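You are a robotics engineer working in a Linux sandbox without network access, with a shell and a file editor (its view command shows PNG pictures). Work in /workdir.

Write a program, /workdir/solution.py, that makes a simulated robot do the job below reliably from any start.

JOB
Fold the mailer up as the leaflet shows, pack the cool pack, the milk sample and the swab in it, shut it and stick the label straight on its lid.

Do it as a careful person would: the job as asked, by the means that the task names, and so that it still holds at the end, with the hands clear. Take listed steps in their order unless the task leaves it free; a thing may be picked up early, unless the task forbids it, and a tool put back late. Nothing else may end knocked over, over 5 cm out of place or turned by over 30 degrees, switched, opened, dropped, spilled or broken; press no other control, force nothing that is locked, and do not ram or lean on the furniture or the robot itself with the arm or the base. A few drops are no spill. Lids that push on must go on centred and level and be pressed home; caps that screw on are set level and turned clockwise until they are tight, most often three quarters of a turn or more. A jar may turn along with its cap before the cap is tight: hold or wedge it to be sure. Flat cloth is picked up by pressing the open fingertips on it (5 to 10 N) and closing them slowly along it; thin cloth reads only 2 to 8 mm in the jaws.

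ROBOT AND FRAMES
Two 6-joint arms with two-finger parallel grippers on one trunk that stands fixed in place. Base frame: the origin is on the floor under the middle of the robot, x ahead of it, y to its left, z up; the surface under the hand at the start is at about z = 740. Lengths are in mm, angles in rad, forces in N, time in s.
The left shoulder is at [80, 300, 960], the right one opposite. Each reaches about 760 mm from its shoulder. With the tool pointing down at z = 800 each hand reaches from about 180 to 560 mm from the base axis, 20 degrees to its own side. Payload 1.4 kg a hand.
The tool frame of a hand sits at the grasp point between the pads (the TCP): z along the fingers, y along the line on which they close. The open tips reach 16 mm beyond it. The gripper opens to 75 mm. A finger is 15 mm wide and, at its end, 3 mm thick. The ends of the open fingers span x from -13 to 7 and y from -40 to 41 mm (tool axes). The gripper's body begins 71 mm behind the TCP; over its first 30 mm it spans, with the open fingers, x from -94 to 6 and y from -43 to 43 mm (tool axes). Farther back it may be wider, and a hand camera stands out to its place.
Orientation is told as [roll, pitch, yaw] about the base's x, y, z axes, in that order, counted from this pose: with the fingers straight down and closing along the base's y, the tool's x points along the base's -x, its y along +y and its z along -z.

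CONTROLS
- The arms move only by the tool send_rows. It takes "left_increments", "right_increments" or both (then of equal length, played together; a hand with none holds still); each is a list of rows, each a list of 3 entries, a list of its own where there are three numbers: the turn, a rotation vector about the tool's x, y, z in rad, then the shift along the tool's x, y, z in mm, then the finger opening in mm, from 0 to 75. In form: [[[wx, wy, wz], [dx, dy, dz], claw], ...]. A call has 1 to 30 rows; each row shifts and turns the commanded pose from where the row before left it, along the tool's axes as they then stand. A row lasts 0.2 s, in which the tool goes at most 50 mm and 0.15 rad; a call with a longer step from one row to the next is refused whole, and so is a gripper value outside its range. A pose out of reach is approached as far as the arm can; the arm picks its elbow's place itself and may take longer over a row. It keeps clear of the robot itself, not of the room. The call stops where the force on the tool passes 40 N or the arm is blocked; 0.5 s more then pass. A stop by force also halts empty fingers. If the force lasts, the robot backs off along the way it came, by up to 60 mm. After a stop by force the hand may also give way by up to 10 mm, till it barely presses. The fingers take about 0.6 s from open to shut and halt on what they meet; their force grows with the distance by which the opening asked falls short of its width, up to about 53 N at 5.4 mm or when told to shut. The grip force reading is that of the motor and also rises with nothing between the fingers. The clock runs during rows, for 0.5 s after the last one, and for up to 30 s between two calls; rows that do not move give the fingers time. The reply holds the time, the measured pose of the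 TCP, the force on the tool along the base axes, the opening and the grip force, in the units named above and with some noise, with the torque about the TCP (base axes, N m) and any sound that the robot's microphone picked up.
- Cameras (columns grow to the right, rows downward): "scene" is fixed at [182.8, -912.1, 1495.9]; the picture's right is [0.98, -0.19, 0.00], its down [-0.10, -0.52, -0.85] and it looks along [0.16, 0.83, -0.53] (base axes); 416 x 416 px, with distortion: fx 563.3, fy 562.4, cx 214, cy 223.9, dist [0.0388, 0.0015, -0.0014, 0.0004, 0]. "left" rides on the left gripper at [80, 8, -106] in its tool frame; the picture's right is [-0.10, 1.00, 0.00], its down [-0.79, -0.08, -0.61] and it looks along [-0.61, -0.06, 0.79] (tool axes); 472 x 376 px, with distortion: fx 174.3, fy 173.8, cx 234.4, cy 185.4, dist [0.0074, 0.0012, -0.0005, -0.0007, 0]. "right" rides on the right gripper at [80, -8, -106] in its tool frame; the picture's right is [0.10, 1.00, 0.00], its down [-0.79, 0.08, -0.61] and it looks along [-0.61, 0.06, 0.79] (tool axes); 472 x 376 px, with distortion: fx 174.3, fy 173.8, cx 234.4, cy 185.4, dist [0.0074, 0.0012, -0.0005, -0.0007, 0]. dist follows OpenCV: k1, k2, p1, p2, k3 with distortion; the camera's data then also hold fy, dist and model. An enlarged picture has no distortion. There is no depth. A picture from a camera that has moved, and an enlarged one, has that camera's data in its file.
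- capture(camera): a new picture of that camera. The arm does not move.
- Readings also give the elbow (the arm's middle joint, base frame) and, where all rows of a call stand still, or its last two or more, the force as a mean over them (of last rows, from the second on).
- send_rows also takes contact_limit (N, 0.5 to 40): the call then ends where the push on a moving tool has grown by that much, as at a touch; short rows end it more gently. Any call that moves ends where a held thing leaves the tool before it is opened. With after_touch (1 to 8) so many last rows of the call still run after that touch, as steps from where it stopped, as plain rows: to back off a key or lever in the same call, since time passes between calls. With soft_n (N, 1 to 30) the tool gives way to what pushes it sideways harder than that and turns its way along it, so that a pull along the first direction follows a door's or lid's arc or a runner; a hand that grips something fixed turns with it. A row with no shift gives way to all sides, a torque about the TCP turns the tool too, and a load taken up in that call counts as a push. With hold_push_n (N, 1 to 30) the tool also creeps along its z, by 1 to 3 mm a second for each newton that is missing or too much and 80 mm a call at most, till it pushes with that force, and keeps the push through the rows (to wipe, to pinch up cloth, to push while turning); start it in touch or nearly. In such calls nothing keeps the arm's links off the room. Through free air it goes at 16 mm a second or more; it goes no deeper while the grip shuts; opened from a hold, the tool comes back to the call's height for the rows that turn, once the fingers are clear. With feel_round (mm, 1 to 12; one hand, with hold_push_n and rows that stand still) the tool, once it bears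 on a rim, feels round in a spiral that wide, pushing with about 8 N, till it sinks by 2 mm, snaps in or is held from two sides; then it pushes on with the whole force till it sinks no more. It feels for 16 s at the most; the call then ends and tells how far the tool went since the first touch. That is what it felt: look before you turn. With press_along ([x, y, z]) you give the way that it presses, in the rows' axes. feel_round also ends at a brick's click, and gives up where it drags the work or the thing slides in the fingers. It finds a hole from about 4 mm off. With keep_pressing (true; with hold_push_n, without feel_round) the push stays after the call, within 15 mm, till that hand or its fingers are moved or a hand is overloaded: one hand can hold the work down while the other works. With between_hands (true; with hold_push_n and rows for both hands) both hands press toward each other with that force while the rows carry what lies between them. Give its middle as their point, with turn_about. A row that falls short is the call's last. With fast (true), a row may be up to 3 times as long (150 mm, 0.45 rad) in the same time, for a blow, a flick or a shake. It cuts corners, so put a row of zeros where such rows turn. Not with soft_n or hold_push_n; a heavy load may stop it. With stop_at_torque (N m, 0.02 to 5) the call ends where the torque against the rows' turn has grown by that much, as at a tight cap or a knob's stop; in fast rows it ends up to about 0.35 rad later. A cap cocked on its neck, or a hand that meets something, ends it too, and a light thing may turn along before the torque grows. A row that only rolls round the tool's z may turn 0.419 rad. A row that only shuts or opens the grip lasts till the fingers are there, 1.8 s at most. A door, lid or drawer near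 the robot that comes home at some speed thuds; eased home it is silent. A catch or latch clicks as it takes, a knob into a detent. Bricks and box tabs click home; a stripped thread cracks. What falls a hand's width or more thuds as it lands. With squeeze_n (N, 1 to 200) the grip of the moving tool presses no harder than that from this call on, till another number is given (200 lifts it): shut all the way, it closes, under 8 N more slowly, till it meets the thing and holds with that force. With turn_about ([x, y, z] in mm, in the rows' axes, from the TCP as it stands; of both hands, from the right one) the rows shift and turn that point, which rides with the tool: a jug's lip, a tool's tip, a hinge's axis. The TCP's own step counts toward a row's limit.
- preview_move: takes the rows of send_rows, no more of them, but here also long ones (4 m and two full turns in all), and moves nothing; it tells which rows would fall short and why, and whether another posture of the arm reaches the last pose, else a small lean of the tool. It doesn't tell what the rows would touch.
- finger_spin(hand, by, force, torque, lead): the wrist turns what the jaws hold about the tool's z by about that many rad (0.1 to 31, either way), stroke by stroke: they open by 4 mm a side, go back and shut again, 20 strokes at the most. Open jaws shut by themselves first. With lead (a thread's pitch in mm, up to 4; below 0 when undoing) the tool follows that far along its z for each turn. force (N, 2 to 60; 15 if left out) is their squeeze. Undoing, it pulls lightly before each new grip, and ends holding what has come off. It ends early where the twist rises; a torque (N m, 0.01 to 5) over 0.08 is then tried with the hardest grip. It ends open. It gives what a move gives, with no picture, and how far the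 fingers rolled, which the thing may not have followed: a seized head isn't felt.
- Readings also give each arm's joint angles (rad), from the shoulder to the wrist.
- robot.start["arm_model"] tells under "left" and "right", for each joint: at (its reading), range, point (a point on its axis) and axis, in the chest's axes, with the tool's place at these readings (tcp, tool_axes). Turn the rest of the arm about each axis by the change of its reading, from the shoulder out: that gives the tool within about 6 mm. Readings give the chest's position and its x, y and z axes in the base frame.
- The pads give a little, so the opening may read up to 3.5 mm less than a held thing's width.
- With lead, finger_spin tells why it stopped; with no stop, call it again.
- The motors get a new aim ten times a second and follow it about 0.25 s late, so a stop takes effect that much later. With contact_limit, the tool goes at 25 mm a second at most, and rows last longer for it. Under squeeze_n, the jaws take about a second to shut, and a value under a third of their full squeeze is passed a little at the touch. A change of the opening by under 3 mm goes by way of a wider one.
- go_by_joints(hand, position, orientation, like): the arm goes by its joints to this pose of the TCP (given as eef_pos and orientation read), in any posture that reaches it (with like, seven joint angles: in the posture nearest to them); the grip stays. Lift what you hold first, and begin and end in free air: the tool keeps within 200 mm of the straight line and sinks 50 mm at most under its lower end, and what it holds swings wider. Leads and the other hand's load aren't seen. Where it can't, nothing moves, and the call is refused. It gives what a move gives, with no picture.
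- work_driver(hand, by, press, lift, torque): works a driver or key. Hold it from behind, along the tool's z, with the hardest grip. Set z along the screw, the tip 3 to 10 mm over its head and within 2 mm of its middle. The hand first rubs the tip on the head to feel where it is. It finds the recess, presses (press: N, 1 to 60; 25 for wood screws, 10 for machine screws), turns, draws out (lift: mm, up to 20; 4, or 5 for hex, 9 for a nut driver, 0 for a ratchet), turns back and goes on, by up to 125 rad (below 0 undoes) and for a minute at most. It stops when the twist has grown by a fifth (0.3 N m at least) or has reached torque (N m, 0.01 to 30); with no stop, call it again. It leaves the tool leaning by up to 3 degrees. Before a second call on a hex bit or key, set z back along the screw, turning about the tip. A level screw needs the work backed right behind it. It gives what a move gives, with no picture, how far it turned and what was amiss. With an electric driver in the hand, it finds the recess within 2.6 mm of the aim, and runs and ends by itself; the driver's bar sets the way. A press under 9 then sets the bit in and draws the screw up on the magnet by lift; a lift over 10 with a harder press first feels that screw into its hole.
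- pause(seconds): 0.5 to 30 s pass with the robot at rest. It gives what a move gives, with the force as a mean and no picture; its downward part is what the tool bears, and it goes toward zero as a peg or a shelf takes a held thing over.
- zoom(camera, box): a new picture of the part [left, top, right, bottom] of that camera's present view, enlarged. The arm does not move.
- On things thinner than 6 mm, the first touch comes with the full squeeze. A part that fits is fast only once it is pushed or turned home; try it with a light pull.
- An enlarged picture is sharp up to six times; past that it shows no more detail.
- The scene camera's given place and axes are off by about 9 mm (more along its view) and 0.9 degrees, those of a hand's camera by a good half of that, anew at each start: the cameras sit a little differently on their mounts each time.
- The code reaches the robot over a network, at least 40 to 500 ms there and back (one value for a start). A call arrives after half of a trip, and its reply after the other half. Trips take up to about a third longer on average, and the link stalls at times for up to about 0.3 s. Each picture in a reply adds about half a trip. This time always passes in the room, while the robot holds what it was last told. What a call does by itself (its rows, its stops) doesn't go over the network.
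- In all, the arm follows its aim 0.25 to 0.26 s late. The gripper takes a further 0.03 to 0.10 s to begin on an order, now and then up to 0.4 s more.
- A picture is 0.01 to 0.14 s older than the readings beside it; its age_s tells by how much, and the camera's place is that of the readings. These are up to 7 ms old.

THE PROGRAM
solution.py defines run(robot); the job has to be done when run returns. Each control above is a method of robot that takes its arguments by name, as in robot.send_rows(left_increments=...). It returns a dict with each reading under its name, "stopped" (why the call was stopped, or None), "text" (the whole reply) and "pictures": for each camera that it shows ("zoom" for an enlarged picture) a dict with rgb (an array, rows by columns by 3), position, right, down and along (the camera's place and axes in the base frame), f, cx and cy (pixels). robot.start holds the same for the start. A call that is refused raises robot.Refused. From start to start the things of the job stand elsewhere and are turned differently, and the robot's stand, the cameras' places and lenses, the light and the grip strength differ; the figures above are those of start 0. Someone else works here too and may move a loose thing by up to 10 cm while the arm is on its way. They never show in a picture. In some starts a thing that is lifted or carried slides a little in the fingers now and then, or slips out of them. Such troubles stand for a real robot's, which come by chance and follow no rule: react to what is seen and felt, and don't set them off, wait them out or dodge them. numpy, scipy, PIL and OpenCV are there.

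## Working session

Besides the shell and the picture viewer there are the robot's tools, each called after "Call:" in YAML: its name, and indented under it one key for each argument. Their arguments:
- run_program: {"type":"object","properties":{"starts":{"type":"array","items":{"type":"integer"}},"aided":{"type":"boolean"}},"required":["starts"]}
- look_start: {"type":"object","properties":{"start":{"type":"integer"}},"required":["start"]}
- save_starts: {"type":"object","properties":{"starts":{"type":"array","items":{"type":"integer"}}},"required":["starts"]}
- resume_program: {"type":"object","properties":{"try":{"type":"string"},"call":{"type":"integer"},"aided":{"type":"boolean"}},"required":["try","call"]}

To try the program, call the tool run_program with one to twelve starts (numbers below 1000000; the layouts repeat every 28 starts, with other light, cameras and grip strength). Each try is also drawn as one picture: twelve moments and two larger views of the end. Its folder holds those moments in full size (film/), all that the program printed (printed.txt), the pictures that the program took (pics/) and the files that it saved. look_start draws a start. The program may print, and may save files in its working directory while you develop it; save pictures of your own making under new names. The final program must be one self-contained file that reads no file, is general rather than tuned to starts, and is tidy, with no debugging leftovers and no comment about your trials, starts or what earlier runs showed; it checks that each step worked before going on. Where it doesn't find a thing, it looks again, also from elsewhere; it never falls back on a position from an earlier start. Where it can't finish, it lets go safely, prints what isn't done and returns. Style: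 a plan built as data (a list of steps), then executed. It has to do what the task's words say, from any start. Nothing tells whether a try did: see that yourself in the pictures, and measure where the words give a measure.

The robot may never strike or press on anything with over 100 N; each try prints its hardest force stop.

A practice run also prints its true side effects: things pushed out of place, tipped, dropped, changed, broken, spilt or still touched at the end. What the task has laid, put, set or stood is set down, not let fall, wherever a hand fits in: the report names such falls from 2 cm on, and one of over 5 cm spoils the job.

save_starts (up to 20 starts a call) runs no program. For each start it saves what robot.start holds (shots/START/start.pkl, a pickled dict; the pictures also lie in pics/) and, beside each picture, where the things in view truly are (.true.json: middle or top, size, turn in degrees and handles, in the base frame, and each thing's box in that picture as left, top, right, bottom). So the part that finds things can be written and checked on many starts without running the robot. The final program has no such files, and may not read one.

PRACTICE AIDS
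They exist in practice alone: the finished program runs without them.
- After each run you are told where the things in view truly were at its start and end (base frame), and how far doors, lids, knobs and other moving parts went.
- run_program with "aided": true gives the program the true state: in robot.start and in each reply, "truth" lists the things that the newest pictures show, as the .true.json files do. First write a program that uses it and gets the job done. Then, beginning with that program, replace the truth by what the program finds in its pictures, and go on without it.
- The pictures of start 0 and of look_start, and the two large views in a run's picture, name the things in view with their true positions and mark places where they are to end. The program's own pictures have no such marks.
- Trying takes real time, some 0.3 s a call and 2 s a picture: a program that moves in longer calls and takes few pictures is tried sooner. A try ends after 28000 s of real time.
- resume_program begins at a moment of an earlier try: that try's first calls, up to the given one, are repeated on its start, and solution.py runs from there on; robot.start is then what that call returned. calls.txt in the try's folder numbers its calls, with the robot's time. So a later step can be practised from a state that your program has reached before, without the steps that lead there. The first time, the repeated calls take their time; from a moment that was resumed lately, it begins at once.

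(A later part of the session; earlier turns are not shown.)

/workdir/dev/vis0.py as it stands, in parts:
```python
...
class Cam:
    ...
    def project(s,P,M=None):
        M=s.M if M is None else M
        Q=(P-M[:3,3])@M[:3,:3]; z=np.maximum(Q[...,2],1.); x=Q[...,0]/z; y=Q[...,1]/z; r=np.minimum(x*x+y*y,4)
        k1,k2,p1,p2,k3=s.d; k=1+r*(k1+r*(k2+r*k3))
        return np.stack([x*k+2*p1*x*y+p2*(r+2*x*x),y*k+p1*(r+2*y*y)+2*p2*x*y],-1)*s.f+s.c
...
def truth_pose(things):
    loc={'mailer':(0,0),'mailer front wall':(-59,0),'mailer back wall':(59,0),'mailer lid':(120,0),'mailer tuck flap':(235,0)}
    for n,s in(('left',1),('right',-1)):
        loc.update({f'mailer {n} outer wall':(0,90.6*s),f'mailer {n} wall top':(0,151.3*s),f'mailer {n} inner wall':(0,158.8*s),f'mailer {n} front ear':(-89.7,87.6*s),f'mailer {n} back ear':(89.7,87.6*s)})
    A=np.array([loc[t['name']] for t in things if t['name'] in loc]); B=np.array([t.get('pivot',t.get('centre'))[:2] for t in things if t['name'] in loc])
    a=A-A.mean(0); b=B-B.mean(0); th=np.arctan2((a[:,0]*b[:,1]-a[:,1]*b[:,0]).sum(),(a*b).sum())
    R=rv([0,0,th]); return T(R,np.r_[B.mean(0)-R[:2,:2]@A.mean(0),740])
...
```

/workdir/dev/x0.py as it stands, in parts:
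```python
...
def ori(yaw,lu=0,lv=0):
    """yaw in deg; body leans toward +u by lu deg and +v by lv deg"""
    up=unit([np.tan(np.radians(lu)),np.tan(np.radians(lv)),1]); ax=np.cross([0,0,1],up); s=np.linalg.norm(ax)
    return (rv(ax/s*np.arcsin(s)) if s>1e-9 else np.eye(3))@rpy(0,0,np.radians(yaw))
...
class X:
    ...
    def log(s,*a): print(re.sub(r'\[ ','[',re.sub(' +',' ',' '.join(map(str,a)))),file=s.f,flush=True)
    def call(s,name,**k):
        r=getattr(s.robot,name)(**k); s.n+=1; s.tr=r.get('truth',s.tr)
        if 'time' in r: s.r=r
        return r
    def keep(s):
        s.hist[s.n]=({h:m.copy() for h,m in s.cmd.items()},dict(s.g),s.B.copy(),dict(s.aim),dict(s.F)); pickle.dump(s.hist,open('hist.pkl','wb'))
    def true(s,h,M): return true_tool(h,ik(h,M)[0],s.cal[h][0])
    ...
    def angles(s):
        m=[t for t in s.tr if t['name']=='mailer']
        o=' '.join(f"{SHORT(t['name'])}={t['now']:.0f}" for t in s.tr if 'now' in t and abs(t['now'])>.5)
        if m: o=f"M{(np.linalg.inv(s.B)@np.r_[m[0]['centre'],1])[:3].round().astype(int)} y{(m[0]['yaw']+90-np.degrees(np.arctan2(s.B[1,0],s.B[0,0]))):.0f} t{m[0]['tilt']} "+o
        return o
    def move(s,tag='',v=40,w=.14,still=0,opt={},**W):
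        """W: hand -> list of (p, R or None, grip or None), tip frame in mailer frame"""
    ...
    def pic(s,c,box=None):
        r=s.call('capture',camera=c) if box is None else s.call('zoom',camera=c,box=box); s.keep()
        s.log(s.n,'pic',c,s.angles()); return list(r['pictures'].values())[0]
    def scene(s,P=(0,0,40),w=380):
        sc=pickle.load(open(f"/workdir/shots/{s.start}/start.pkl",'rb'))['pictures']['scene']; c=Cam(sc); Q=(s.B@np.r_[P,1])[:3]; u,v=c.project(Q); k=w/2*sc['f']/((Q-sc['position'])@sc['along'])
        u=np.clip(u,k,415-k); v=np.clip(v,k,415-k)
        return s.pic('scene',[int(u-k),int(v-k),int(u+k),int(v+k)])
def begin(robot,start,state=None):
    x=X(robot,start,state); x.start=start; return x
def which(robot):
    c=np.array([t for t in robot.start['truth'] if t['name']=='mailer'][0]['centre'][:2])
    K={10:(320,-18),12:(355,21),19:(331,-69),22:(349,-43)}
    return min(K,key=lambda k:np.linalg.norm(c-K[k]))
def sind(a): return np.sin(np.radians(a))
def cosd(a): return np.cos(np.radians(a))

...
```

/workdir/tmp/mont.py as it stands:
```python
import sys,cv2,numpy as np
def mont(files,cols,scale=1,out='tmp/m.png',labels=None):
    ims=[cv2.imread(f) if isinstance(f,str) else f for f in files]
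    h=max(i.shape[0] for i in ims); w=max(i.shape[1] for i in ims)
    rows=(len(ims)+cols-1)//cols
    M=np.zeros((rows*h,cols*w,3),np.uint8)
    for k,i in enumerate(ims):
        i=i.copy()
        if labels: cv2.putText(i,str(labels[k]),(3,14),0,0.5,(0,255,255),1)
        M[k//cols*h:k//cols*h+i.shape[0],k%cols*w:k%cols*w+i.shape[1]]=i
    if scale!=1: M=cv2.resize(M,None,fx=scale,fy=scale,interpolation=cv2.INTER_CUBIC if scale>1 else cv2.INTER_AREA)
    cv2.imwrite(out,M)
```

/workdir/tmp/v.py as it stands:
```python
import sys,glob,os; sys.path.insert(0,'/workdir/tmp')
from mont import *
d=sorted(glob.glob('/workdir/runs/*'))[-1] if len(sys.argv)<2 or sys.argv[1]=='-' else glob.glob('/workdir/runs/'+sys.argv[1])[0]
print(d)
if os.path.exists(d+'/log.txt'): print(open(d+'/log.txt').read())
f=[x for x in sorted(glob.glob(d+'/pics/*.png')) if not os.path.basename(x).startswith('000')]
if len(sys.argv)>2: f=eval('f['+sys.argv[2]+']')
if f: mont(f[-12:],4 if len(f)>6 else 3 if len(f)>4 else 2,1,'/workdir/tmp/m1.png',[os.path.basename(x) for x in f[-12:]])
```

Call:
run_program:
  starts: [22,12]
  aided: true

```text
start 22: the program ran to its end; ended at 72 s after 23 calls; force stops 0; side effects: ms box back is still touched; picture: runs/018_start22/film.png
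truly, at the start (base frame, mm): mailer middle [349.0, -43.0, 741.0], turned -87.0 degrees; cool pack middle [464.0, 271.0, 750.0], turned -148.0 degrees; mailer inside top [353.0, -42.0, 743.0], turned -87.0 degrees; milk sample middle [408.0, 379.0, 757.0], turned -151.0 degrees; swab middle [607.0, 174.0, 748.0], turned -168.0 degrees; label middle [401.0, -408.0, 815.0], turned -126.0 degrees; mailer left inner wall middle [339.0, 146.0, 741.0], turned to 0.0 degrees (shut 90.0, open 0.0); mailer front wall middle [260.0, -47.0, 741.0], turned to -0.0 degrees (shut 90.0, open 0.0); mailer left wall top middle [341.0, 113.0, 741.0], turned to 0.0 degrees (shut 90.0, open 0.0); mailer right front ear middle [267.0, -161.0, 741.0], turned to -0.0 degrees (shut 90.0, open 0.0); mailer left outer wall middle [343.0, 79.0, 741.0], turned to -0.0 degrees (shut 90.0, open 0.0); mailer left front ear middle [255.0, 66.0, 741.0], turned to -0.0 degrees (shut 90.0, open 0.0); mailer left back ear middle [431.0, 76.0, 741.0], turned to 0.0 degrees (shut 90.0, open 0.0); mailer right outer wall middle [355.0, -164.0, 741.0], turned to -0.0 degrees (shut 90.0, open 0.0); mailer right wall top middle [357.0, -198.0, 741.0], turned to 0.0 degrees (shut 90.0, open 0.0); mailer back wall middle [439.0, -38.0, 741.0], turned to -0.0 degrees (shut 90.0, open 0.0)
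truly, at the end (base frame, mm): mailer middle [349.0, -42.0, 742.0], turned -87.0 degrees; cool pack middle [464.0, 271.0, 750.0], turned -148.0 degrees; mailer inside top [353.0, -42.0, 743.0], turned -87.0 degrees; milk sample middle [408.0, 379.0, 757.0], turned -151.0 degrees; swab middle [607.0, 174.0, 748.0], turned -168.0 degrees; label middle [401.0, -408.0, 815.0], turned -126.0 degrees; mailer back wall middle [439.0, -38.0, 741.0], turned to 0.1 degrees (shut 90.0, open 0.0); mailer right back ear middle [443.0, -151.0, 742.0], turned to 0.1 degrees (shut 90.0, open 0.0); mailer left back ear middle [431.0, 76.0, 742.0], turned to 0.7 degrees (shut 90.0, open 0.0); mailer left outer wall middle [343.0, 79.0, 742.0], turned to -0.0 degrees (shut 90.0, open 0.0); mailer right lid wing middle [533.0, -135.0, 742.0], turned to 0.1 degrees (shut 90.0, open 0.0); mailer lid middle [526.0, -33.0, 741.0], turned to 0.0 degrees (shut 90.0, open 0.0); mailer right outer wall middle [355.0, -163.0, 742.0], turned to 0.1 degrees (shut 90.0, open 0.0); mailer left lid wing middle [522.0, 69.0, 742.0], turned to 0.0 degrees (shut 90.0, open 0.0); mailer left wall top middle [341.0, 113.0, 742.0], turned to -0.0 degrees (shut 90.0, open 0.0); mailer right wall top middle [357.0, -197.0, 742.0], turned to -0.0 degrees (shut 90.0, open 0.0)
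truly, parts that move: mailer left inner wall turns from 90 (shut) to 0 (open) degrees: 0 at the start, 0 to 0 on the way, -0 at the end; mailer front wall turns from 90 (shut) to 0 (open) degrees: -0 at the start, -0 to -0 on the way, -0 at the end; mailer left wall top turns from 90 (shut) to 0 (open) degrees: 0 at the start, 0 to 0 on the way, -0 at the end; mailer right front ear turns from 90 (shut) to 0 (open) degrees: -0 at the start, -0 to -0 on the way, -0 at the end; mailer left outer wall turns from 90 (shut) to 0 (open) degrees: -0 at the start, -0 to -0 on the way, -0 at the end; mailer left front ear turns from 90 (shut) to 0 (open) degrees: -0 at the start, -0 to -0 on the way, -0 at the end; mailer left back ear turns from 90 (shut) to 0 (open) degrees: 0 at the start, 0 to 9.8 on the way, 0.7 at the end; mailer right outer wall turns from 90 (shut) to 0 (open) degrees: -0 at the start, -0 to 0.1 on the way, 0.1 at the end

start 12: the program ran to its end; ended at 41 s after 24 calls; force stops 0; side effects: ms box is still touched; picture: runs/018_start12/film.png
truly, at the start (base frame, mm): mailer middle [355.0, 21.0, 741.0], turned -73.0 degrees; cool pack middle [363.0, 416.0, 750.0], turned -104.0 degrees; mailer inside top [359.0, 22.0, 743.0], turned -73.0 degrees; milk sample middle [533.0, 256.0, 757.0], turned 48.0 degrees; swab middle [436.0, 261.0, 748.0], turned 73.0 degrees; label middle [440.0, -296.0, 815.0], turned -96.0 degrees; black lead middle [338.0, -480.0, 743.0]; mailer left inner wall middle [299.0, 201.0, 741.0], turned to 0.0 degrees (shut 90.0, open 0.0); mailer left wall top middle [309.0, 170.0, 741.0], turned to 0.0 degrees (shut 90.0, open 0.0); mailer left outer wall middle [319.0, 137.0, 741.0], turned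 to -0.0 degrees (shut 90.0, open 0.0); mailer left back ear middle [405.0, 156.0, 741.0], turned to 0.0 degrees (shut 90.0, open 0.0); black plug middle [457.0, -446.0, 746.0], turned -90.0 degrees; mailer left front ear middle [237.0, 104.0, 741.0], turned to -0.0 degrees (shut 90.0, open 0.0); label feeder middle [478.0, -300.0, 777.0], turned -96.0 degrees; red lead middle [338.0, -590.0, 743.0]; black plug middle [457.0, -514.0, 746.0], turned -90.0 degrees
truly, at the end (base frame, mm): mailer middle [355.0, 21.0, 741.0], turned -73.0 degrees; cool pack middle [363.0, 416.0, 750.0], turned -104.0 degrees; mailer inside top [358.0, 22.0, 743.0], turned -73.0 degrees; milk sample middle [533.0, 256.0, 757.0], turned 48.0 degrees; swab middle [436.0, 261.0, 748.0], turned 73.0 degrees; label middle [440.0, -296.0, 815.0], turned -96.0 degrees; mailer left wall top middle [309.0, 170.0, 742.0], turned to 1.2 degrees (shut 90.0, open 0.0); mailer left inner wall middle [299.0, 201.0, 744.0], turned to 1.2 degrees (shut 90.0, open 0.0); mailer left outer wall middle [319.0, 137.0, 742.0], turned to 0.7 degrees (shut 90.0, open 0.0); mailer right outer wall middle [390.0, -95.0, 742.0], turned to 0.0 degrees (shut 90.0, open 0.0); mailer right wall top middle [400.0, -127.0, 742.0], turned to -0.0 degrees (shut 90.0, open 0.0); mailer left back ear middle [405.0, 156.0, 742.0], turned to -0.0 degrees (shut 90.0, open 0.0); mailer left front ear middle [237.0, 104.0, 742.0], turned to 0.0 degrees (shut 90.0, open 0.0); mailer right back ear middle [472.0, -61.0, 742.0], turned to 0.0 degrees (shut 90.0, open 0.0); mailer right front ear middle [304.0, -113.0, 742.0], turned to 0.0 degrees (shut 90.0, open 0.0); mailer front wall middle [269.0, -5.0, 742.0], turned to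 0.0 degrees (shut 90.0, open 0.0)
truly, parts that move: mailer left inner wall turns from 90 (shut) to 0 (open) degrees: 0 at the start, 0 to 4.5 on the way, 1.2 at the end; mailer left wall top turns from 90 (shut) to 0 (open) degrees: 0 at the start, 0 to 4.2 on the way, 1.2 at the end; mailer left outer wall turns from 90 (shut) to 0 (open) degrees: -0 at the start, -0 to 0.7 on the way, 0.7 at the end; mailer left back ear turns from 90 (shut) to 0 (open) degrees: 0 at the start, 0 to 0 on the way, -0 at the end; mailer left front ear turns from 90 (shut) to 0 (open) degrees: -0 at the start, -0 to -0 on the way, 0 at the end; mailer right outer wall turns from 90 (shut) to 0 (open) degrees: -0 at the start, -0 to -0 on the way, 0 at the end; mailer right wall top turns from 90 (shut) to 0 (open) degrees: 0 at the start, 0 to 0 on the way, -0 at the end; mailer right front ear turns from 90 (shut) to 0 (open) degrees: -0 at the start, -0 to -0 on the way, 0 at the end
```

```bash
cd /workdir; cat runs/018_start22/log.txt runs/018_start12/log.txt | cut -c1-250; python tmp/v.py 018_start12 >/dev/null
```

```text
1 pre r[83.8 -47.6 59.9] e[-1.2 2.4 -0.1] F[8 2 -1][0 -1 2] g0.0 l[84.5 151.6 60.6] e[-0.5 0.1 0.6] F[4 -3 -1][0 0 -1] g0.0 | M[0 0 1] y-0 t0 
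2 hold r[82.7 -49.9 0.6] e[-2.3 0.1 -1.9] F[0 4 -27][0 3 -23] g0.0 | M[0 0 2] y-0 t0 
3 down l[84.5 153.3 1.6] e[-0.5 0.8 0.6] F[0 0 -2][-1 -1 -2] g0.0 | M[0 0 2] y-0 t0 
4 in l[86.8 138.8 1.1] e[1.8 -2.7 0.6] F[-7 -9 -1][0 -10 -3] g0.0 | M[0 0 2] y-0 t0 
5 up l[86.9 138. 10.9] e[1.9 -2.5 -0.1] F[0 -12 1][0 -10 1] g0.0 | M[0 0 2] y-0 t0 lbe=10
6 dn l[84.5 151.5 0.8] e[-0.5 0. -0.2] F[2 -1 -1][0 0 1] g0.0 | M[0 0 2] y-0 t0 lbe=1
7 in l[85.4 140.5 1.8] e[0.4 -2. 1.3] F[3 -9 0][0 -7 -3] g0.0 | M[0 0 2] y-0 t0 
8 up15 l[87.6 122.9 23.7] e[2.6 -17.7 9.2] F[-1 0 1][0 0 0] g0.0 | M[0 0 2] y-0 t0 lbe=1
9 up25 l[87.1 118.5 33.5] e[2.1 -18.8 9.9] F[0 -1 1][0 0 1] g0.0 | M[0 0 2] y-0 t0 lbe=1
10 up35 l[87.2 113.7 42.7] e[2.2 -18.8 10.6] F[0 0 3][0 0 0] g0.0 | M[0 1 2] y-0 t0 lbe=1
11 in l[86.7 109. 33.6] e[1.7 -6. 3.6] F[2 -2 -2][0 0 0] g0.0 | M[0 1 2] y-0 t0 lbe=1
12 arc75 l[85. 101.6 40.1] e[0. -0.2 0.6] F[3 -2 1][-1 0 -1] g0.0 | M[0 1 2] y-0 t0 lbe=1
13 back l[85.1 125.8 16.8] e[0.1 0.2 0.3] F[0 0 -1][0 0 0] g0.0 | M[0 1 2] y-0 t0 lbe=1
14 arc90 l[84.7 91.5 41.5] e[-0.3 -0.1 0.1] F[4 -3 -1][0 0 -1] g0.0 | M[0 1 2] y-0 t0 lbe=1
15 back l[84.2 120.5 25. ] e[-0.8 -0.4 -0.5] F[3 0 0][0 1 1] g0.0 | M[0 1 2] y-0 t0 lbe=1
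16 arc110 l[85.1 77.2 39.2] e[0.1 -0.5 -0.5] F[4 -4 -1][0 0 0] g0.0 | M[0 1 2] y-0 t0 lbe=1
17 back l[84.5 111. 33.4] e[-0.5 -0. -1.7] F[-1 1 0][0 1 2] g0.0 | M[0 1 2] y-0 t0 lbe=1
18 arc130 l[84.1 64.2 33.1] e[-0.9 -0.7 -0.3] F[4 -4 0][0 0 0] g0.0 | M[0 1 2] y-0 t0 lbe=1
19 back l[84.6 99.1 38.1] e[-0.4 0.6 -2.3] F[-4 2 1][0 0 2] g0.0 | M[0 1 2] y-0 t0 lbe=1
20 arc150 l[83.4 54.6 22.4] e[-1.6 -0.4 -0.7] F[1 -1 -1][0 1 0] g0.0 | M[0 1 2] y-0 t0 lbe=1
21 back l[82.7 83.9 38.5] e[-2.3 -0.7 -2.7] F[-2 1 2][1 1 3] g0.0 | M[0 1 2] y-0 t0 lbe=1
M[0 1 2] y-0 t0 lbe=1
23 pic left M[0 1 2] y-0 t0 lbe=1
1 pre r[-0.3 -50.5 60. ] e[-0.3 -0.5 0. ] F[6 1 -2][0 0 0] g0.0 l[0.7 228.5 60.9] e[0.7 1. 0.9] F[0 -1 -3][-1 0 -4] g0.0 | M[0 0 1] y-0 t0 
2 hold r[-1.5 -50.2 0.5] e[-1.5 -0.2 -2. ] F[1 4 -28][0 3 -22] g0.0 | M[0 0 1] y-0 t0 
3 down l[0.5 229. 2.1] e[0.5 0.5 1.1] F[1 1 -2][-1 -2 -4] g0.0 | M[0 0 1] y-0 t0 
4 in l[2.8 217. 1.2] e[2.8 -0.5 0.7] F[1 -14 -3][-1 -12 -7] g0.0 | M[0 0 1] y-0 t0 
5 up l[2.7 215.6 11.2] e[2.7 -0.9 0.2] F[-1 -11 2][-1 -11 0] g0.0 | M[0 0 1] y-0 t0 liw=4 lwt=4
6 dn l[-0.4 228.2 1.1] e[-0.4 0.7 0.1] F[1 2 0][0 0 -1] g0.0 | M[0 0 1] y-0 t0 liw=1 lwt=1
7 in l[1.3 217.9 1. ] e[1.3 -0.6 0.5] F[-2 -10 2][-1 -9 -3] g0.0 | M[0 0 1] y-0 t0 
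8 up15 l[2.9 201.7 25.3] e[2.9 -14.5 8.1] F[-2 -1 2][0 0 1] g0.0 | M[0 0 1] y-0 t0 liw=1 lwt=1 low=1
9 up25 l[3.4 197. 36.8] e[3.4 -15.3 8.7] F[0 -1 2][0 0 1] g0.0 | M[0 0 1] y-0 t0 liw=1 lwt=1 low=1
10 up35 l[3.1 190.1 48.1] e[3.1 -16.5 10. ] F[0 -1 2][0 1 1] g0.0 | M[0 0 1] y-0 t0 liw=1 lwt=1 low=1
11 up l[1.2 183. 42.1] e[1.2 -7. 4.1] F[-4 -2 0][0 0 -1] g0.0 | M[0 0 1] y-0 t0 liw=1 lwt=1 low=1
12 up l[1.6 163.2 42.3] e[1.6 -6.8 4.3] F[1 -1 -1][-1 -1 -3] g0.0 | M[0 0 1] y-0 t0 liw=1 lwt=1 low=1
13 up l[1.7 143.7 40.3] e[1.7 -6.3 4.3] F[3 -1 -2][0 -2 -3] g0.0 | M[0 0 1] y-0 t0 lwt=1 low=1 liw=1
14 up l[1.7 132.6 39.2] e[1.7 -7.4 5.2] F[-1 0 -2][0 -1 -1] g0.0 | M[0 0 1] y-0 t0 lwt=1 low=1 liw=1
15 pic right M[0 0 1] y-0 t0 lwt=1 low=1 liw=1
16 up l[1.9 118.1 39.1] e[1.9 -6.9 5.1] F[1 -2 -1][0 -2 -2] g0.0 | M[0 0 1] y-0 t0 low=1 lwt=1 liw=1
17 up l[2.4 102.3 41.2] e[2.4 -7.7 5.2] F[2 -1 -1][0 -1 -1] g0.0 | M[0 0 1] y-0 t0 low=1 lwt=1 liw=1
18 up l[3.1 86.9 45.3] e[3.1 -8.1 5.3] F[1 -1 -1][0 -1 -2] g0.0 | M[0 0 1] y-0 t0 low=1 lwt=1 liw=1
19 up l[3.2 76.6 44.9] e[3.2 -8.4 4.9] F[-1 -1 -1][0 0 -1] g0.0 | M[0 0 1] y-0 t0 low=1 lwt=1
20 pic right M[0 0 1] y-0 t0 low=1 lwt=1
21 up l[3.3 92.2 44.4] e[3.3 -7.8 4.4] F[-2 1 -1][0 0 1] g0.0 | M[0 0 1] y-0 t0 low=1 lwt=1 liw=1
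22 up l[2.5 122.4 29.7] e[2.5 -7.6 4.7] F[1 0 -1][0 0 1] g0.0 | M[0 0 1] y-0 t0 low=1 lwt=1 liw=1
23 up l[2.3 152.9 9.6] e[2.3 -7.1 4.6] F[0 0 -2][0 0 0] g0.0 | M[0 0 1] y-0 t0 lwt=1 liw=1 low=1
24 pic scene M[0 0 1] y-0 t0 lwt=1 liw=1 low=1
```

```bash
cd /workdir; cat > solution.py <<'EOF'
import sys; sys.path.insert(0,'/workdir/dev')
from x0 import *
Z=[0,0,0]
def lift(x,u,edge,hinge,hs,N=10):
    O=ori(0,0,3); r=edge-hinge
    x.move('down',v=12,left=[([u,edge+9,15],O,0,Z),([u,edge+9,1],)])
    for h in hs:
        x.move('in',v=4,left=[([u,edge+4,0.5],O,0,[0,-1,-3]),([u,edge-2,0.5],O,0,[0,-N,-2])])
        P=lambda z:([u,hinge+np.sqrt(r*r-z*z)-2,z],O,0,[0,-N*(1-z/r),0])
        x.move('up',v=4,left=[P(z) for z in np.linspace(0,h,5)[1:]])
        if h==hs[-1]: return
        x.move('dn',v=4,left=[P(z) for z in np.linspace(h,h/3,3)[1:]]+[([u,edge+3,h/3],O,0,Z),([u,edge+8,1],O,0,Z)])
def run(robot):
    s=which(robot); x=begin(robot,s)
    OR=ori(30,0,-25); u=85 if s==22 else 0; edge,hinge=(143.5,87.6) if s==22 else (219.5,153)
    x.move('pre',right=[([u,-50,60],OR,0)],left=[([u,edge+8,60],ori(0),0)])
    x.move('hold',v=8,right=[([u,-50,10],),([u,-50,2.5],),([u,-50,2.5],None,None,[0,0,-10]),([u,-50,2.5],None,None,[0,4,-25])])
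    lift(x,u,edge,hinge,[10,20,28,38] if s==22 else [10,20,35,48])
    if s==22:
        def P(a,r=40): return ([u,87.6+r*cosd(a)+4*sind(a),1.4+r*sind(a)-2*cosd(a)],ori(0,0,np.clip(90-a,5,25)),0,Z)
        x.move('in',v=5,left=[([u,115,38],ori(0,0,15),0,[0,-3,0])])
        for top in [75,90,110,130,150]:
            x.move(f'arc{top}',v=8,left=[P(a) for a in range(max(55,top-50),top+1,5)],still=2)
            x.move('back',v=8,left=[P(a) for a in range(top,max(35,top-60),-10)],still=2)
        x.call('pause',seconds=20); x.log(x.angles())
        x.pic('left')
    else:
        for v,z in [(180,48),(165,45),(150,40),(140,34),(125,34),(110,36),(95,40),(85,40),(100,40),(130,25),(160,5)]:
            x.move('up',v=5,left=[([0,v,z],ori(0,0,20),0,[0,-2,0])])
            if v in(140,85): x.pic('right')
        x.scene()
EOF
```

```text
(no output)
```

Call:
run_program:
  starts: [22,12]
  aided: true

```text
start 22: the program ran to its end; ended at 83 s after 27 calls; force stops 0; side effects: ms box back is still touched; ms box left back ear is still touched; picture: runs/019_start22/film.png
truly, at the start (base frame, mm): mailer middle [349.0, -43.0, 741.0], turned -87.0 degrees; cool pack middle [464.0, 271.0, 750.0], turned -148.0 degrees; mailer inside top [353.0, -42.0, 743.0], turned -87.0 degrees; milk sample middle [408.0, 379.0, 757.0], turned -151.0 degrees; swab middle [607.0, 174.0, 748.0], turned -168.0 degrees; label middle [401.0, -408.0, 815.0], turned -126.0 degrees; mailer left inner wall middle [339.0, 146.0, 741.0], turned to 0.0 degrees (shut 90.0, open 0.0); mailer front wall middle [260.0, -47.0, 741.0], turned to -0.0 degrees (shut 90.0, open 0.0); mailer left wall top middle [341.0, 113.0, 741.0], turned to 0.0 degrees (shut 90.0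, open 0.0); mailer right front ear middle [267.0, -161.0, 741.0], turned to -0.0 degrees (shut 90.0, open 0.0); mailer left outer wall middle [343.0, 79.0, 741.0], turned to -0.0 degrees (shut 90.0, open 0.0); mailer left front ear middle [255.0, 66.0, 741.0], turned to -0.0 degrees (shut 90.0, open 0.0); mailer left back ear middle [431.0, 76.0, 741.0], turned to 0.0 degrees (shut 90.0, open 0.0); mailer right outer wall middle [355.0, -164.0, 741.0], turned to -0.0 degrees (shut 90.0, open 0.0); mailer right wall top middle [357.0, -198.0, 741.0], turned to 0.0 degrees (shut 90.0, open 0.0); mailer back wall middle [439.0, -38.0, 741.0], turned to -0.0 degrees (shut 90.0, open 0.0)
truly, at the end (base frame, mm): mailer middle [349.0, -42.0, 742.0], turned -87.0 degrees; cool pack middle [464.0, 271.0, 750.0], turned -148.0 degrees; mailer inside top [353.0, -42.0, 743.0], turned -87.0 degrees; milk sample middle [408.0, 379.0, 757.0], turned -151.0 degrees; swab middle [607.0, 174.0, 748.0], turned -168.0 degrees; label middle [401.0, -408.0, 815.0], turned -126.0 degrees; mailer left back ear middle [433.0, 46.0, 767.0], turned to 98.4 degrees (shut 90.0, open 0.0); mailer back wall middle [439.0, -38.0, 741.0], turned to 0.1 degrees (shut 90.0, open 0.0); mailer right back ear middle [443.0, -151.0, 742.0], turned to 0.1 degrees (shut 90.0, open 0.0); mailer left outer wall middle [343.0, 79.0, 742.0], turned to -0.0 degrees (shut 90.0, open 0.0); mailer right lid wing middle [533.0, -135.0, 742.0], turned to 0.2 degrees (shut 90.0, open 0.0); mailer right outer wall middle [355.0, -164.0, 742.0], turned to 0.1 degrees (shut 90.0, open 0.0); mailer lid middle [526.0, -33.0, 741.0], turned to 0.0 degrees (shut 90.0, open 0.0); mailer left lid wing middle [522.0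, 69.0, 742.0], turned to 0.1 degrees (shut 90.0, open 0.0); mailer left wall top middle [341.0, 113.0, 742.0], turned to -0.0 degrees (shut 90.0, open 0.0); mailer right wall top middle [357.0, -197.0, 742.0], turned to -0.0 degrees (shut 90.0, open 0.0)
truly, parts that move: mailer left inner wall turns from 90 (shut) to 0 (open) degrees: 0 at the start, 0 to 0 on the way, -0 at the end; mailer front wall turns from 90 (shut) to 0 (open) degrees: -0 at the start, -0 to -0 on the way, -0 at the end; mailer left wall top turns from 90 (shut) to 0 (open) degrees: 0 at the start, 0 to 0 on the way, -0 at the end; mailer right front ear turns from 90 (shut) to 0 (open) degrees: -0 at the start, -0 to -0 on the way, -0 at the end; mailer left outer wall turns from 90 (shut) to 0 (open) degrees: -0 at the start, -0 to -0 on the way, -0 at the end; mailer left front ear turns from 90 (shut) to 0 (open) degrees: -0 at the start, -0 to -0 on the way, -0 at the end; mailer left back ear turns from 90 (shut) to 0 (open) degrees: 0 at the start, 0 to 147.1 on the way, 98.4 at the end; mailer right outer wall turns from 90 (shut) to 0 (open) degrees: -0 at the start, -0 to 0.1 on the way, 0.1 at the end

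start 12: the program ran to its end; ended at 59 s after 28 calls; force stops 1, the hardest at 40 N; side effects: ms box is still touched; picture: runs/019_start12/film.png
truly, at the start (base frame, mm): mailer middle [355.0, 21.0, 741.0], turned -73.0 degrees; cool pack middle [363.0, 416.0, 750.0], turned -104.0 degrees; mailer inside top [359.0, 22.0, 743.0], turned -73.0 degrees; milk sample middle [533.0, 256.0, 757.0], turned 48.0 degrees; swab middle [436.0, 261.0, 748.0], turned 73.0 degrees; label middle [440.0, -296.0, 815.0], turned -96.0 degrees; black lead middle [338.0, -480.0, 743.0]; mailer left inner wall middle [299.0, 201.0, 741.0], turned to 0.0 degrees (shut 90.0, open 0.0); mailer left wall top middle [309.0, 170.0, 741.0], turned to 0.0 degrees (shut 90.0, open 0.0); mailer left outer wall middle [319.0, 137.0, 741.0], turned to -0.0 degrees (shut 90.0, open 0.0); mailer left back ear middle [405.0, 156.0, 741.0], turned to 0.0 degrees (shut 90.0, open 0.0); black plug middle [457.0, -446.0, 746.0], turned -90.0 degrees; mailer left front ear middle [237.0, 104.0, 741.0], turned to -0.0 degrees (shut 90.0, open 0.0); label feeder middle [478.0, -300.0, 777.0], turned -96.0 degrees; red lead middle [338.0, -590.0, 743.0]; black plug middle [457.0, -514.0, 746.0], turned -90.0 degrees
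truly, at the end (base frame, mm): mailer middle [356.0, 2.0, 741.0], turned -70.0 degrees; cool pack middle [363.0, 416.0, 750.0], turned -104.0 degrees; mailer inside top [360.0, 3.0, 743.0], turned -70.0 degrees; milk sample middle [533.0, 256.0, 757.0], turned 48.0 degrees; swab middle [436.0, 261.0, 748.0], turned 73.0 degrees; label middle [440.0, -296.0, 815.0], turned -96.0 degrees; mailer left wall top middle [302.0, 147.0, 742.0], turned to 12.9 degrees (shut 90.0, open 0.0); mailer left inner wall middle [291.0, 177.0, 751.0], turned to 2.9 degrees (shut 90.0, open 0.0); mailer left outer wall middle [314.0, 115.0, 742.0], turned to 0.0 degrees (shut 90.0, open 0.0); mailer right outer wall middle [398.0, -112.0, 742.0], turned to 0.5 degrees (shut 90.0, open 0.0); mailer left back ear middle [399.0, 139.0, 742.0], turned to 0.2 degrees (shut 90.0, open 0.0); mailer front wall middle [272.0, -29.0, 742.0], turned to 0.5 degrees (shut 90.0, open 0.0); mailer back wall middle [440.0, 33.0, 742.0], turned to 0.1 degrees (shut 90.0, open 0.0); mailer right front ear middle [313.0, -136.0, 742.0], turned to 0.4 degrees (shut 90.0, open 0.0); mailer right wall top middle [410.0, -144.0, 742.0], turned to -0.2 degrees (shut 90.0, open 0.0); mailer right back ear middle [478.0, -74.0, 742.0], turned to 0.4 degrees (shut 90.0, open 0.0)
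truly, parts that move: mailer left inner wall turns from 90 (shut) to 0 (open) degrees: 0 at the start, 0 to 15.7 on the way, 2.9 at the end; mailer left wall top turns from 90 (shut) to 0 (open) degrees: 0 at the start, 0 to 30.6 on the way, 12.9 at the end; mailer left outer wall turns from 90 (shut) to 0 (open) degrees: -0 at the start, -0.1 to 6.9 on the way, 0 at the end; mailer left back ear turns from 90 (shut) to 0 (open) degrees: 0 at the start, 0 to 0.2 on the way, 0.2 at the end; mailer left front ear turns from 90 (shut) to 0 (open) degrees: -0 at the start, -0 to -0 on the way, -0 at the end; mailer right outer wall turns from 90 (shut) to 0 (open) degrees: -0 at the start, -0 to 0.5 on the way, 0.5 at the end; mailer right wall top turns from 90 (shut) to 0 (open) degrees: 0 at the start, -0.2 to 0 on the way, -0.2 at the end; mailer right front ear turns from 90 (shut) to 0 (open) degrees: -0 at the start, -0 to 0.4 on the way, 0.4 at the end
```

```bash
cd /workdir; cat runs/019_start22/log.txt runs/019_start12/log.txt | cut -c1-250; python tmp/v.py 019_start12 >/dev/null
```

```text
1 pre r[83.8 -47.6 59.9] e[-1.2 2.4 -0.1] F[8 2 -1][0 -1 2] g0.0 l[84.5 151.6 60.6] e[-0.5 0.1 0.6] F[4 -3 -1][0 0 -1] g0.0 | M[0 0 1] y-0 t0 
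2 hold r[82.6 -50. 0.6] e[-2.4 -0. -1.9] F[0 4 -27][0 3 -23] g0.0 | M[0 0 2] y-0 t0 
3 down l[85.2 153.6 1.3] e[0.2 1.1 0.3] F[5 -2 -3][0 0 0] g0.0 | M[0 0 2] y-0 t0 
4 in l[86.8 139.4 0.8] e[1.8 -2.1 0.3] F[6 -13 -2][0 -9 -3] g0.0 | M[0 0 2] y-0 t0 lbe=1
5 up l[86.7 138.8 11.1] e[1.7 -1.8 1.1] F[7 -12 -1][0 -8 -1] g0.0 | M[0 0 2] y-0 t0 lbe=12
6 dn l[84.7 151.4 0.8] e[-0.3 -0.1 -0.2] F[-2 2 1][0 0 1] g0.0 | M[0 0 2] y-0 t0 lbe=1
7 in l[86.4 139.2 0.4] e[1.4 -2.3 -0.1] F[4 -13 -1][0 -9 -2] g0.0 | M[0 0 2] y-0 t0 lbe=1
8 up l[86.9 136.9 19.7] e[1.9 -0.9 -0.3] F[2 -7 -1][0 -6 1] g0.0 | M[0 0 2] y-0 t0 lbe=21
9 dn l[85.9 152. 2.1] e[0.9 0.5 1.1] F[0 1 -1][0 0 -2] g0.0 | M[0 0 2] y-0 t0 lbe=7
10 in l[87.3 138.9 0.9] e[2.3 -2.6 0.4] F[1 -12 0][-1 -10 -3] g0.0 | M[0 0 2] y-0 t0 lbe=7
11 up l[87.4 131.7 27.2] e[2.4 -2.3 -0.8] F[0 -4 0][-1 -4 0] g0.0 | M[0 0 2] y-0 t0 lbe=37
12 dn l[85.4 151.8 2.2] e[0.4 0.3 1.2] F[-1 0 0][0 0 -2] g0.0 | M[0 0 2] y-0 t0 lbe=16
13 in l[87.1 138.1 1.4] e[2.1 -3.4 0.9] F[1 -13 -2][-1 -9 -4] g0.0 | M[0 0 2] y-0 t0 lbe=17
14 up l[87.6 117.5 37.8] e[2.6 -9.1 -0.2] F[-1 0 2][0 -1 1] g0.0 | M[0 0 2] y-0 t0 lbe=59
15 in l[86.6 108.6 40.3] e[1.6 -6.4 2.3] F[-7 0 2][0 -2 0] g0.0 | M[0 0 2] y-0 t0 lbe=67
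16 arc75 l[84.9 104.4 39.9] e[-0.1 2.6 0.3] F[3 -2 -1][-1 -1 -3] g0.0 | M[0 0 2] y-0 t0 lbe=73
17 back l[85.3 119.6 28.2] e[0.3 0.9 -0.1] F[1 0 -2][0 0 0] g0.0 | M[0 1 2] y-0 t0 lbe=53
18 arc90 l[84.6 94.7 42.4] e[-0.4 3.1 1. ] F[0 -1 -2][0 -1 -3] g0.0 | M[0 1 2] y-0 t0 lbe=85
19 back l[85.4 120.8 25.7] e[0.4 -0. 0.1] F[0 0 -1][0 0 0] g0.0 | M[0 1 2] y-0 t0 lbe=51
20 arc110 l[83.9 80.4 39.5] e[-1.1 2.7 -0.2] F[3 -3 0][0 0 -1] g0.0 | M[0 1 2] y-0 t0 lbe=102
21 back l[84.2 111.6 33.7] e[-0.8 0.6 -1.3] F[-5 1 2][0 0 2] g0.0 | M[0 1 2] y-0 t0 lbe=62
22 arc130 l[83.1 67.4 33. ] e[-1.9 2.4 -0.4] F[-1 0 -1][0 0 -1] g0.0 | M[0 1 2] y-0 t0 lbe=124
23 back l[83.2 99.5 39.1] e[-1.8 1. -1.3] F[-3 1 1][0 0 1] g0.0 | M[0 1 2] y-0 t0 lbe=80
24 arc150 l[83.2 56.1 23.1] e[-1.8 1.1 -0.1] F[4 -3 -2][1 0 0] g0.0 | M[0 1 2] y-0 t0 lbe=147
25 back l[83.3 85. 38.9] e[-1.7 0.4 -2.2] F[-4 2 1][1 0 3] g0.0 | M[0 1 2] y-0 t0 lbe=99
M[0 1 2] y-0 t0 lbe=98
27 pic left M[0 1 2] y-0 t0 lbe=98
1 pre r[-0.3 -50.5 60. ] e[-0.3 -0.5 0. ] F[6 1 -2][0 0 0] g0.0 l[0.7 228.5 60.9] e[0.7 1. 0.9] F[0 -1 -3][-1 0 -4] g0.0 | M[0 0 1] y-0 t0 
2 hold r[-1.7 -50.2 0.6] e[-1.7 -0.2 -1.9] F[1 4 -27][0 3 -22] g0.0 | M[0 0 1] y-0 t0 
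3 down l[0.6 228.9 1.8] e[0.6 0.4 0.8] F[1 1 -3][0 -1 -2] g0.0 | M[0 0 1] y-0 t0 
4 in l[4.4 216.6 0.9] e[4.4 -0.9 0.4] F[2 -14 -3][-1 -10 -6] g0.0 | M[0 0 1] y-0 t0 
5 up l[4.4 216.4 10. ] e[4.4 -0.4 -0. ] F[0 -8 2][-1 -9 -2] g0.0 | M[0 0 1] y-0 t0 liw=4 lwt=4
6 dn l[0.6 228.8 1.7] e[0.6 1.3 0.7] F[1 1 -2][-1 -1 -3] g0.0 | M[0 0 1] y-0 t0 liw=1 lwt=1
7 in l[3.9 216.8 0.6] e[3.9 -0.7 0.1] F[1 -12 0][-1 -10 -5] g0.0 | M[0 0 1] y-0 t0 liw=2 lwt=1
8 up l[3.9 214.7 20.7] e[3.9 0.3 0.7] F[-5 -6 2][-2 -8 -4] g0.0 | M[0 0 1] y-0 t0 liw=7 lwt=8 low=3
9 dn l[0.4 228.3 1.8] e[0.4 0.8 0.8] F[1 2 -2][-1 -1 -3] g0.0 | M[0 0 1] y-0 t0 liw=1 lwt=1 low=1
10 in l[3.7 216.8 0.4] e[3.7 -0.7 -0.1] F[0 -12 1][-1 -10 -4] g0.0 | M[0 0 1] y-0 t0 liw=2 lwt=1
11 up l[3.2 209.9 34.8] e[3.2 2.3 -0.2] F[-3 -7 -2][-1 -6 -2] g0.0 | M[0 0 1] y-0 t0 liw=13 lwt=13 low=5
12 dn l[0.5 228.5 1.7] e[0.5 1. 0.7] F[-1 1 -1][-1 -1 -3] g0.0 | M[0 0 1] y-0 t0 liw=1 lwt=1
13 in l[3.4 216.7 0.4] e[3.4 -0.8 -0.1] F[-2 -12 1][-1 -10 -5] g0.0 | M[0 0 1] y-0 t0 liw=1 lwt=1
14 up l[2.8 203.1 47.5] e[2.8 6.1 -0.5] F[-2 -5 1][-1 -5 -1] g0.0 | M[0 0 1] y-0 t0 liw=15 lwt=19 low=7
15 up l[2.1 198.7 43.9] e[2.1 18.7 -4.1] F[-6 -9 -7][-3 -11 -8] g0.0 | M[0 0 1] y-0 t0 liw=16 lwt=31
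16 up l[1.8 202.6 37.2] e[1.8 37.6 -7.8] F[-1 -20 -11][-5 -17 -14] g0.0 | M[0 0 1] y-0 t0 liw=14 lwt=25
17 up l[0. 204.2 28.2] e[0. 54.2 -11.8] F[-4 -22 -10][-5 -21 -10] g0.0 | M[-1 -3 1] y1 t0 liw=10 lwt=19
18 up l[-4.1 202.6 21.3] e[-4.1 62.6 -12.7] F[0 -22 -6][-5 -22 -10] g0.0 | M[-2 -8 1] y1 t0 liw=7 lwt=15
19 pic right M[-2 -8 1] y1 t0 liw=7 lwt=15
20 up l[-9.2 195.3 20.1] e[-9.2 70.3 -13.9] F[-1 -25 -6][-4 -23 -7] g0.0 | M[-3 -15 1] y3 t0 liw=6 lwt=15
 !! ['stopped in row 4 (right hand): the force on the tool passed its limit at 40 N (the readings are from after the stop); the commanded pose is now the measured one']
21 up l[-13.1 204.5 22.1] e[0. 0. 0.] F[0 1 1][0 0 0] g0.0 | M[-5 -20 1] y3 t0 liw=3 lwt=13
22 up l[6.7 79.8 47.7] e[6.7 -15.2 7.7] F[-1 0 0][-2 1 -6] g0.0 | M[-5 -20 1] y3 t0 lwt=13 liw=3
23 up l[6.4 68.4 49.8] e[6.4 -16.6 9.8] F[2 -2 0][-2 0 -8] g0.0 | M[-5 -20 1] y3 t0 lwt=13 liw=3
24 pic right M[-5 -20 1] y3 t0 lwt=13 liw=3
25 up l[6.6 83.3 46.2] e[6.6 -16.7 6.2] F[-2 1 1][-1 4 0] g0.0 | M[-5 -20 1] y3 t0 lwt=13 liw=3
26 up l[5.7 113.3 30.5] e[5.7 -16.7 5.5] F[2 0 -2][0 6 4] g0.0 | M[-5 -20 1] y3 t0 lwt=13 liw=3
27 up l[5.2 141.5 10.3] e[5.2 -18.5 5.3] F[0 1 -2][1 10 10] g0.0 | M[-5 -19 1] y3 t0 lwt=13 liw=3
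28 pic scene M[-5 -19 1] y3 t0 lwt=13 liw=3
```

```bash
cd /workdir; cat > tmp/lay.py <<'EOF'
import sys,glob,pickle,json; sys.path.insert(0,'/workdir/dev'); sys.path.insert(0,'/workdir/tmp')
from x0 import *
from mont import mont
S=4.2; X0,X1,Y0,Y1=60,900,-640,560
def px(P): P=np.atleast_2d(P); return np.c_[(Y1-P[:,1])/S,(X1-P[:,0])/S].round().astype(np.int32)
ims=[];L={}
for k in range(28):
    s=pickle.load(open(f'shots/{k}/start.pkl','rb')); th={}
    for f in glob.glob(f'shots/{k}/pics/*.true.json'):
        for t in json.load(open(f))['things']: th[t['name']]=t
    L[k]=th
    ys=np.arange(Y1,Y0,-S); xs=np.arange(X1,X0,-S); P=np.stack([*np.meshgrid(xs,ys,indexing='ij'),np.full((len(xs),len(ys)),740.)],-1)
    im=np.zeros(P.shape,'u1')
    for c in['scene']:
        cam=Cam(s['pictures'][c]); q=cam.project(P).astype('f4'); w=cv2.remap(cam.rgb[:,:,::-1],q[...,0],q[...,1],cv2.INTER_LINEAR); im=np.ascontiguousarray(w)
    im=cv2.convertScaleAbs(im,alpha=1.4)
    B=truth_pose(list(th.values()))
    cv2.polylines(im,[px(OUT@B[:2,:2].T+B[:2,3])],True,(0,255,0))
    cv2.polylines(im,[px(OUT+[370,0])],True,(255,255,0))
    for n,sz,col in[('cool pack',(94,50),(255,0,0)),('milk sample',(46,46),(0,0,255)),('swab',(113,20),(0,255,255)),('label',(60,90),(255,0,255))]:
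        if n in th:
            t=th[n]; R=Rz(np.radians(t['yaw']))[:2,:2]; b=np.array([[1,1],[1,-1],[-1,-1],[-1,1]])/2
            cv2.polylines(im,[px(b*t['size'][:2]@R.T+t['centre'][:2])],True,col)
            if n=='label': cv2.polylines(im,[px((b*[120,118]+[0,38])@R.T+t['centre'][:2])],True,col)
    ims.append(im)
mont(ims,6,1,'tmp/m1.png',list(range(28)))
pickle.dump(L,open('tmp/layouts.pkl','wb'))
print(set(n for t in L.values() for n in t if not n.startswith('mailer')))
EOF
python tmp/lay.py
```

```text
{'red lead', 'label feeder', 'label', 'milk sample', 'swab', 'black plug', 'cool pack', 'red plug', 'black lead'}
```

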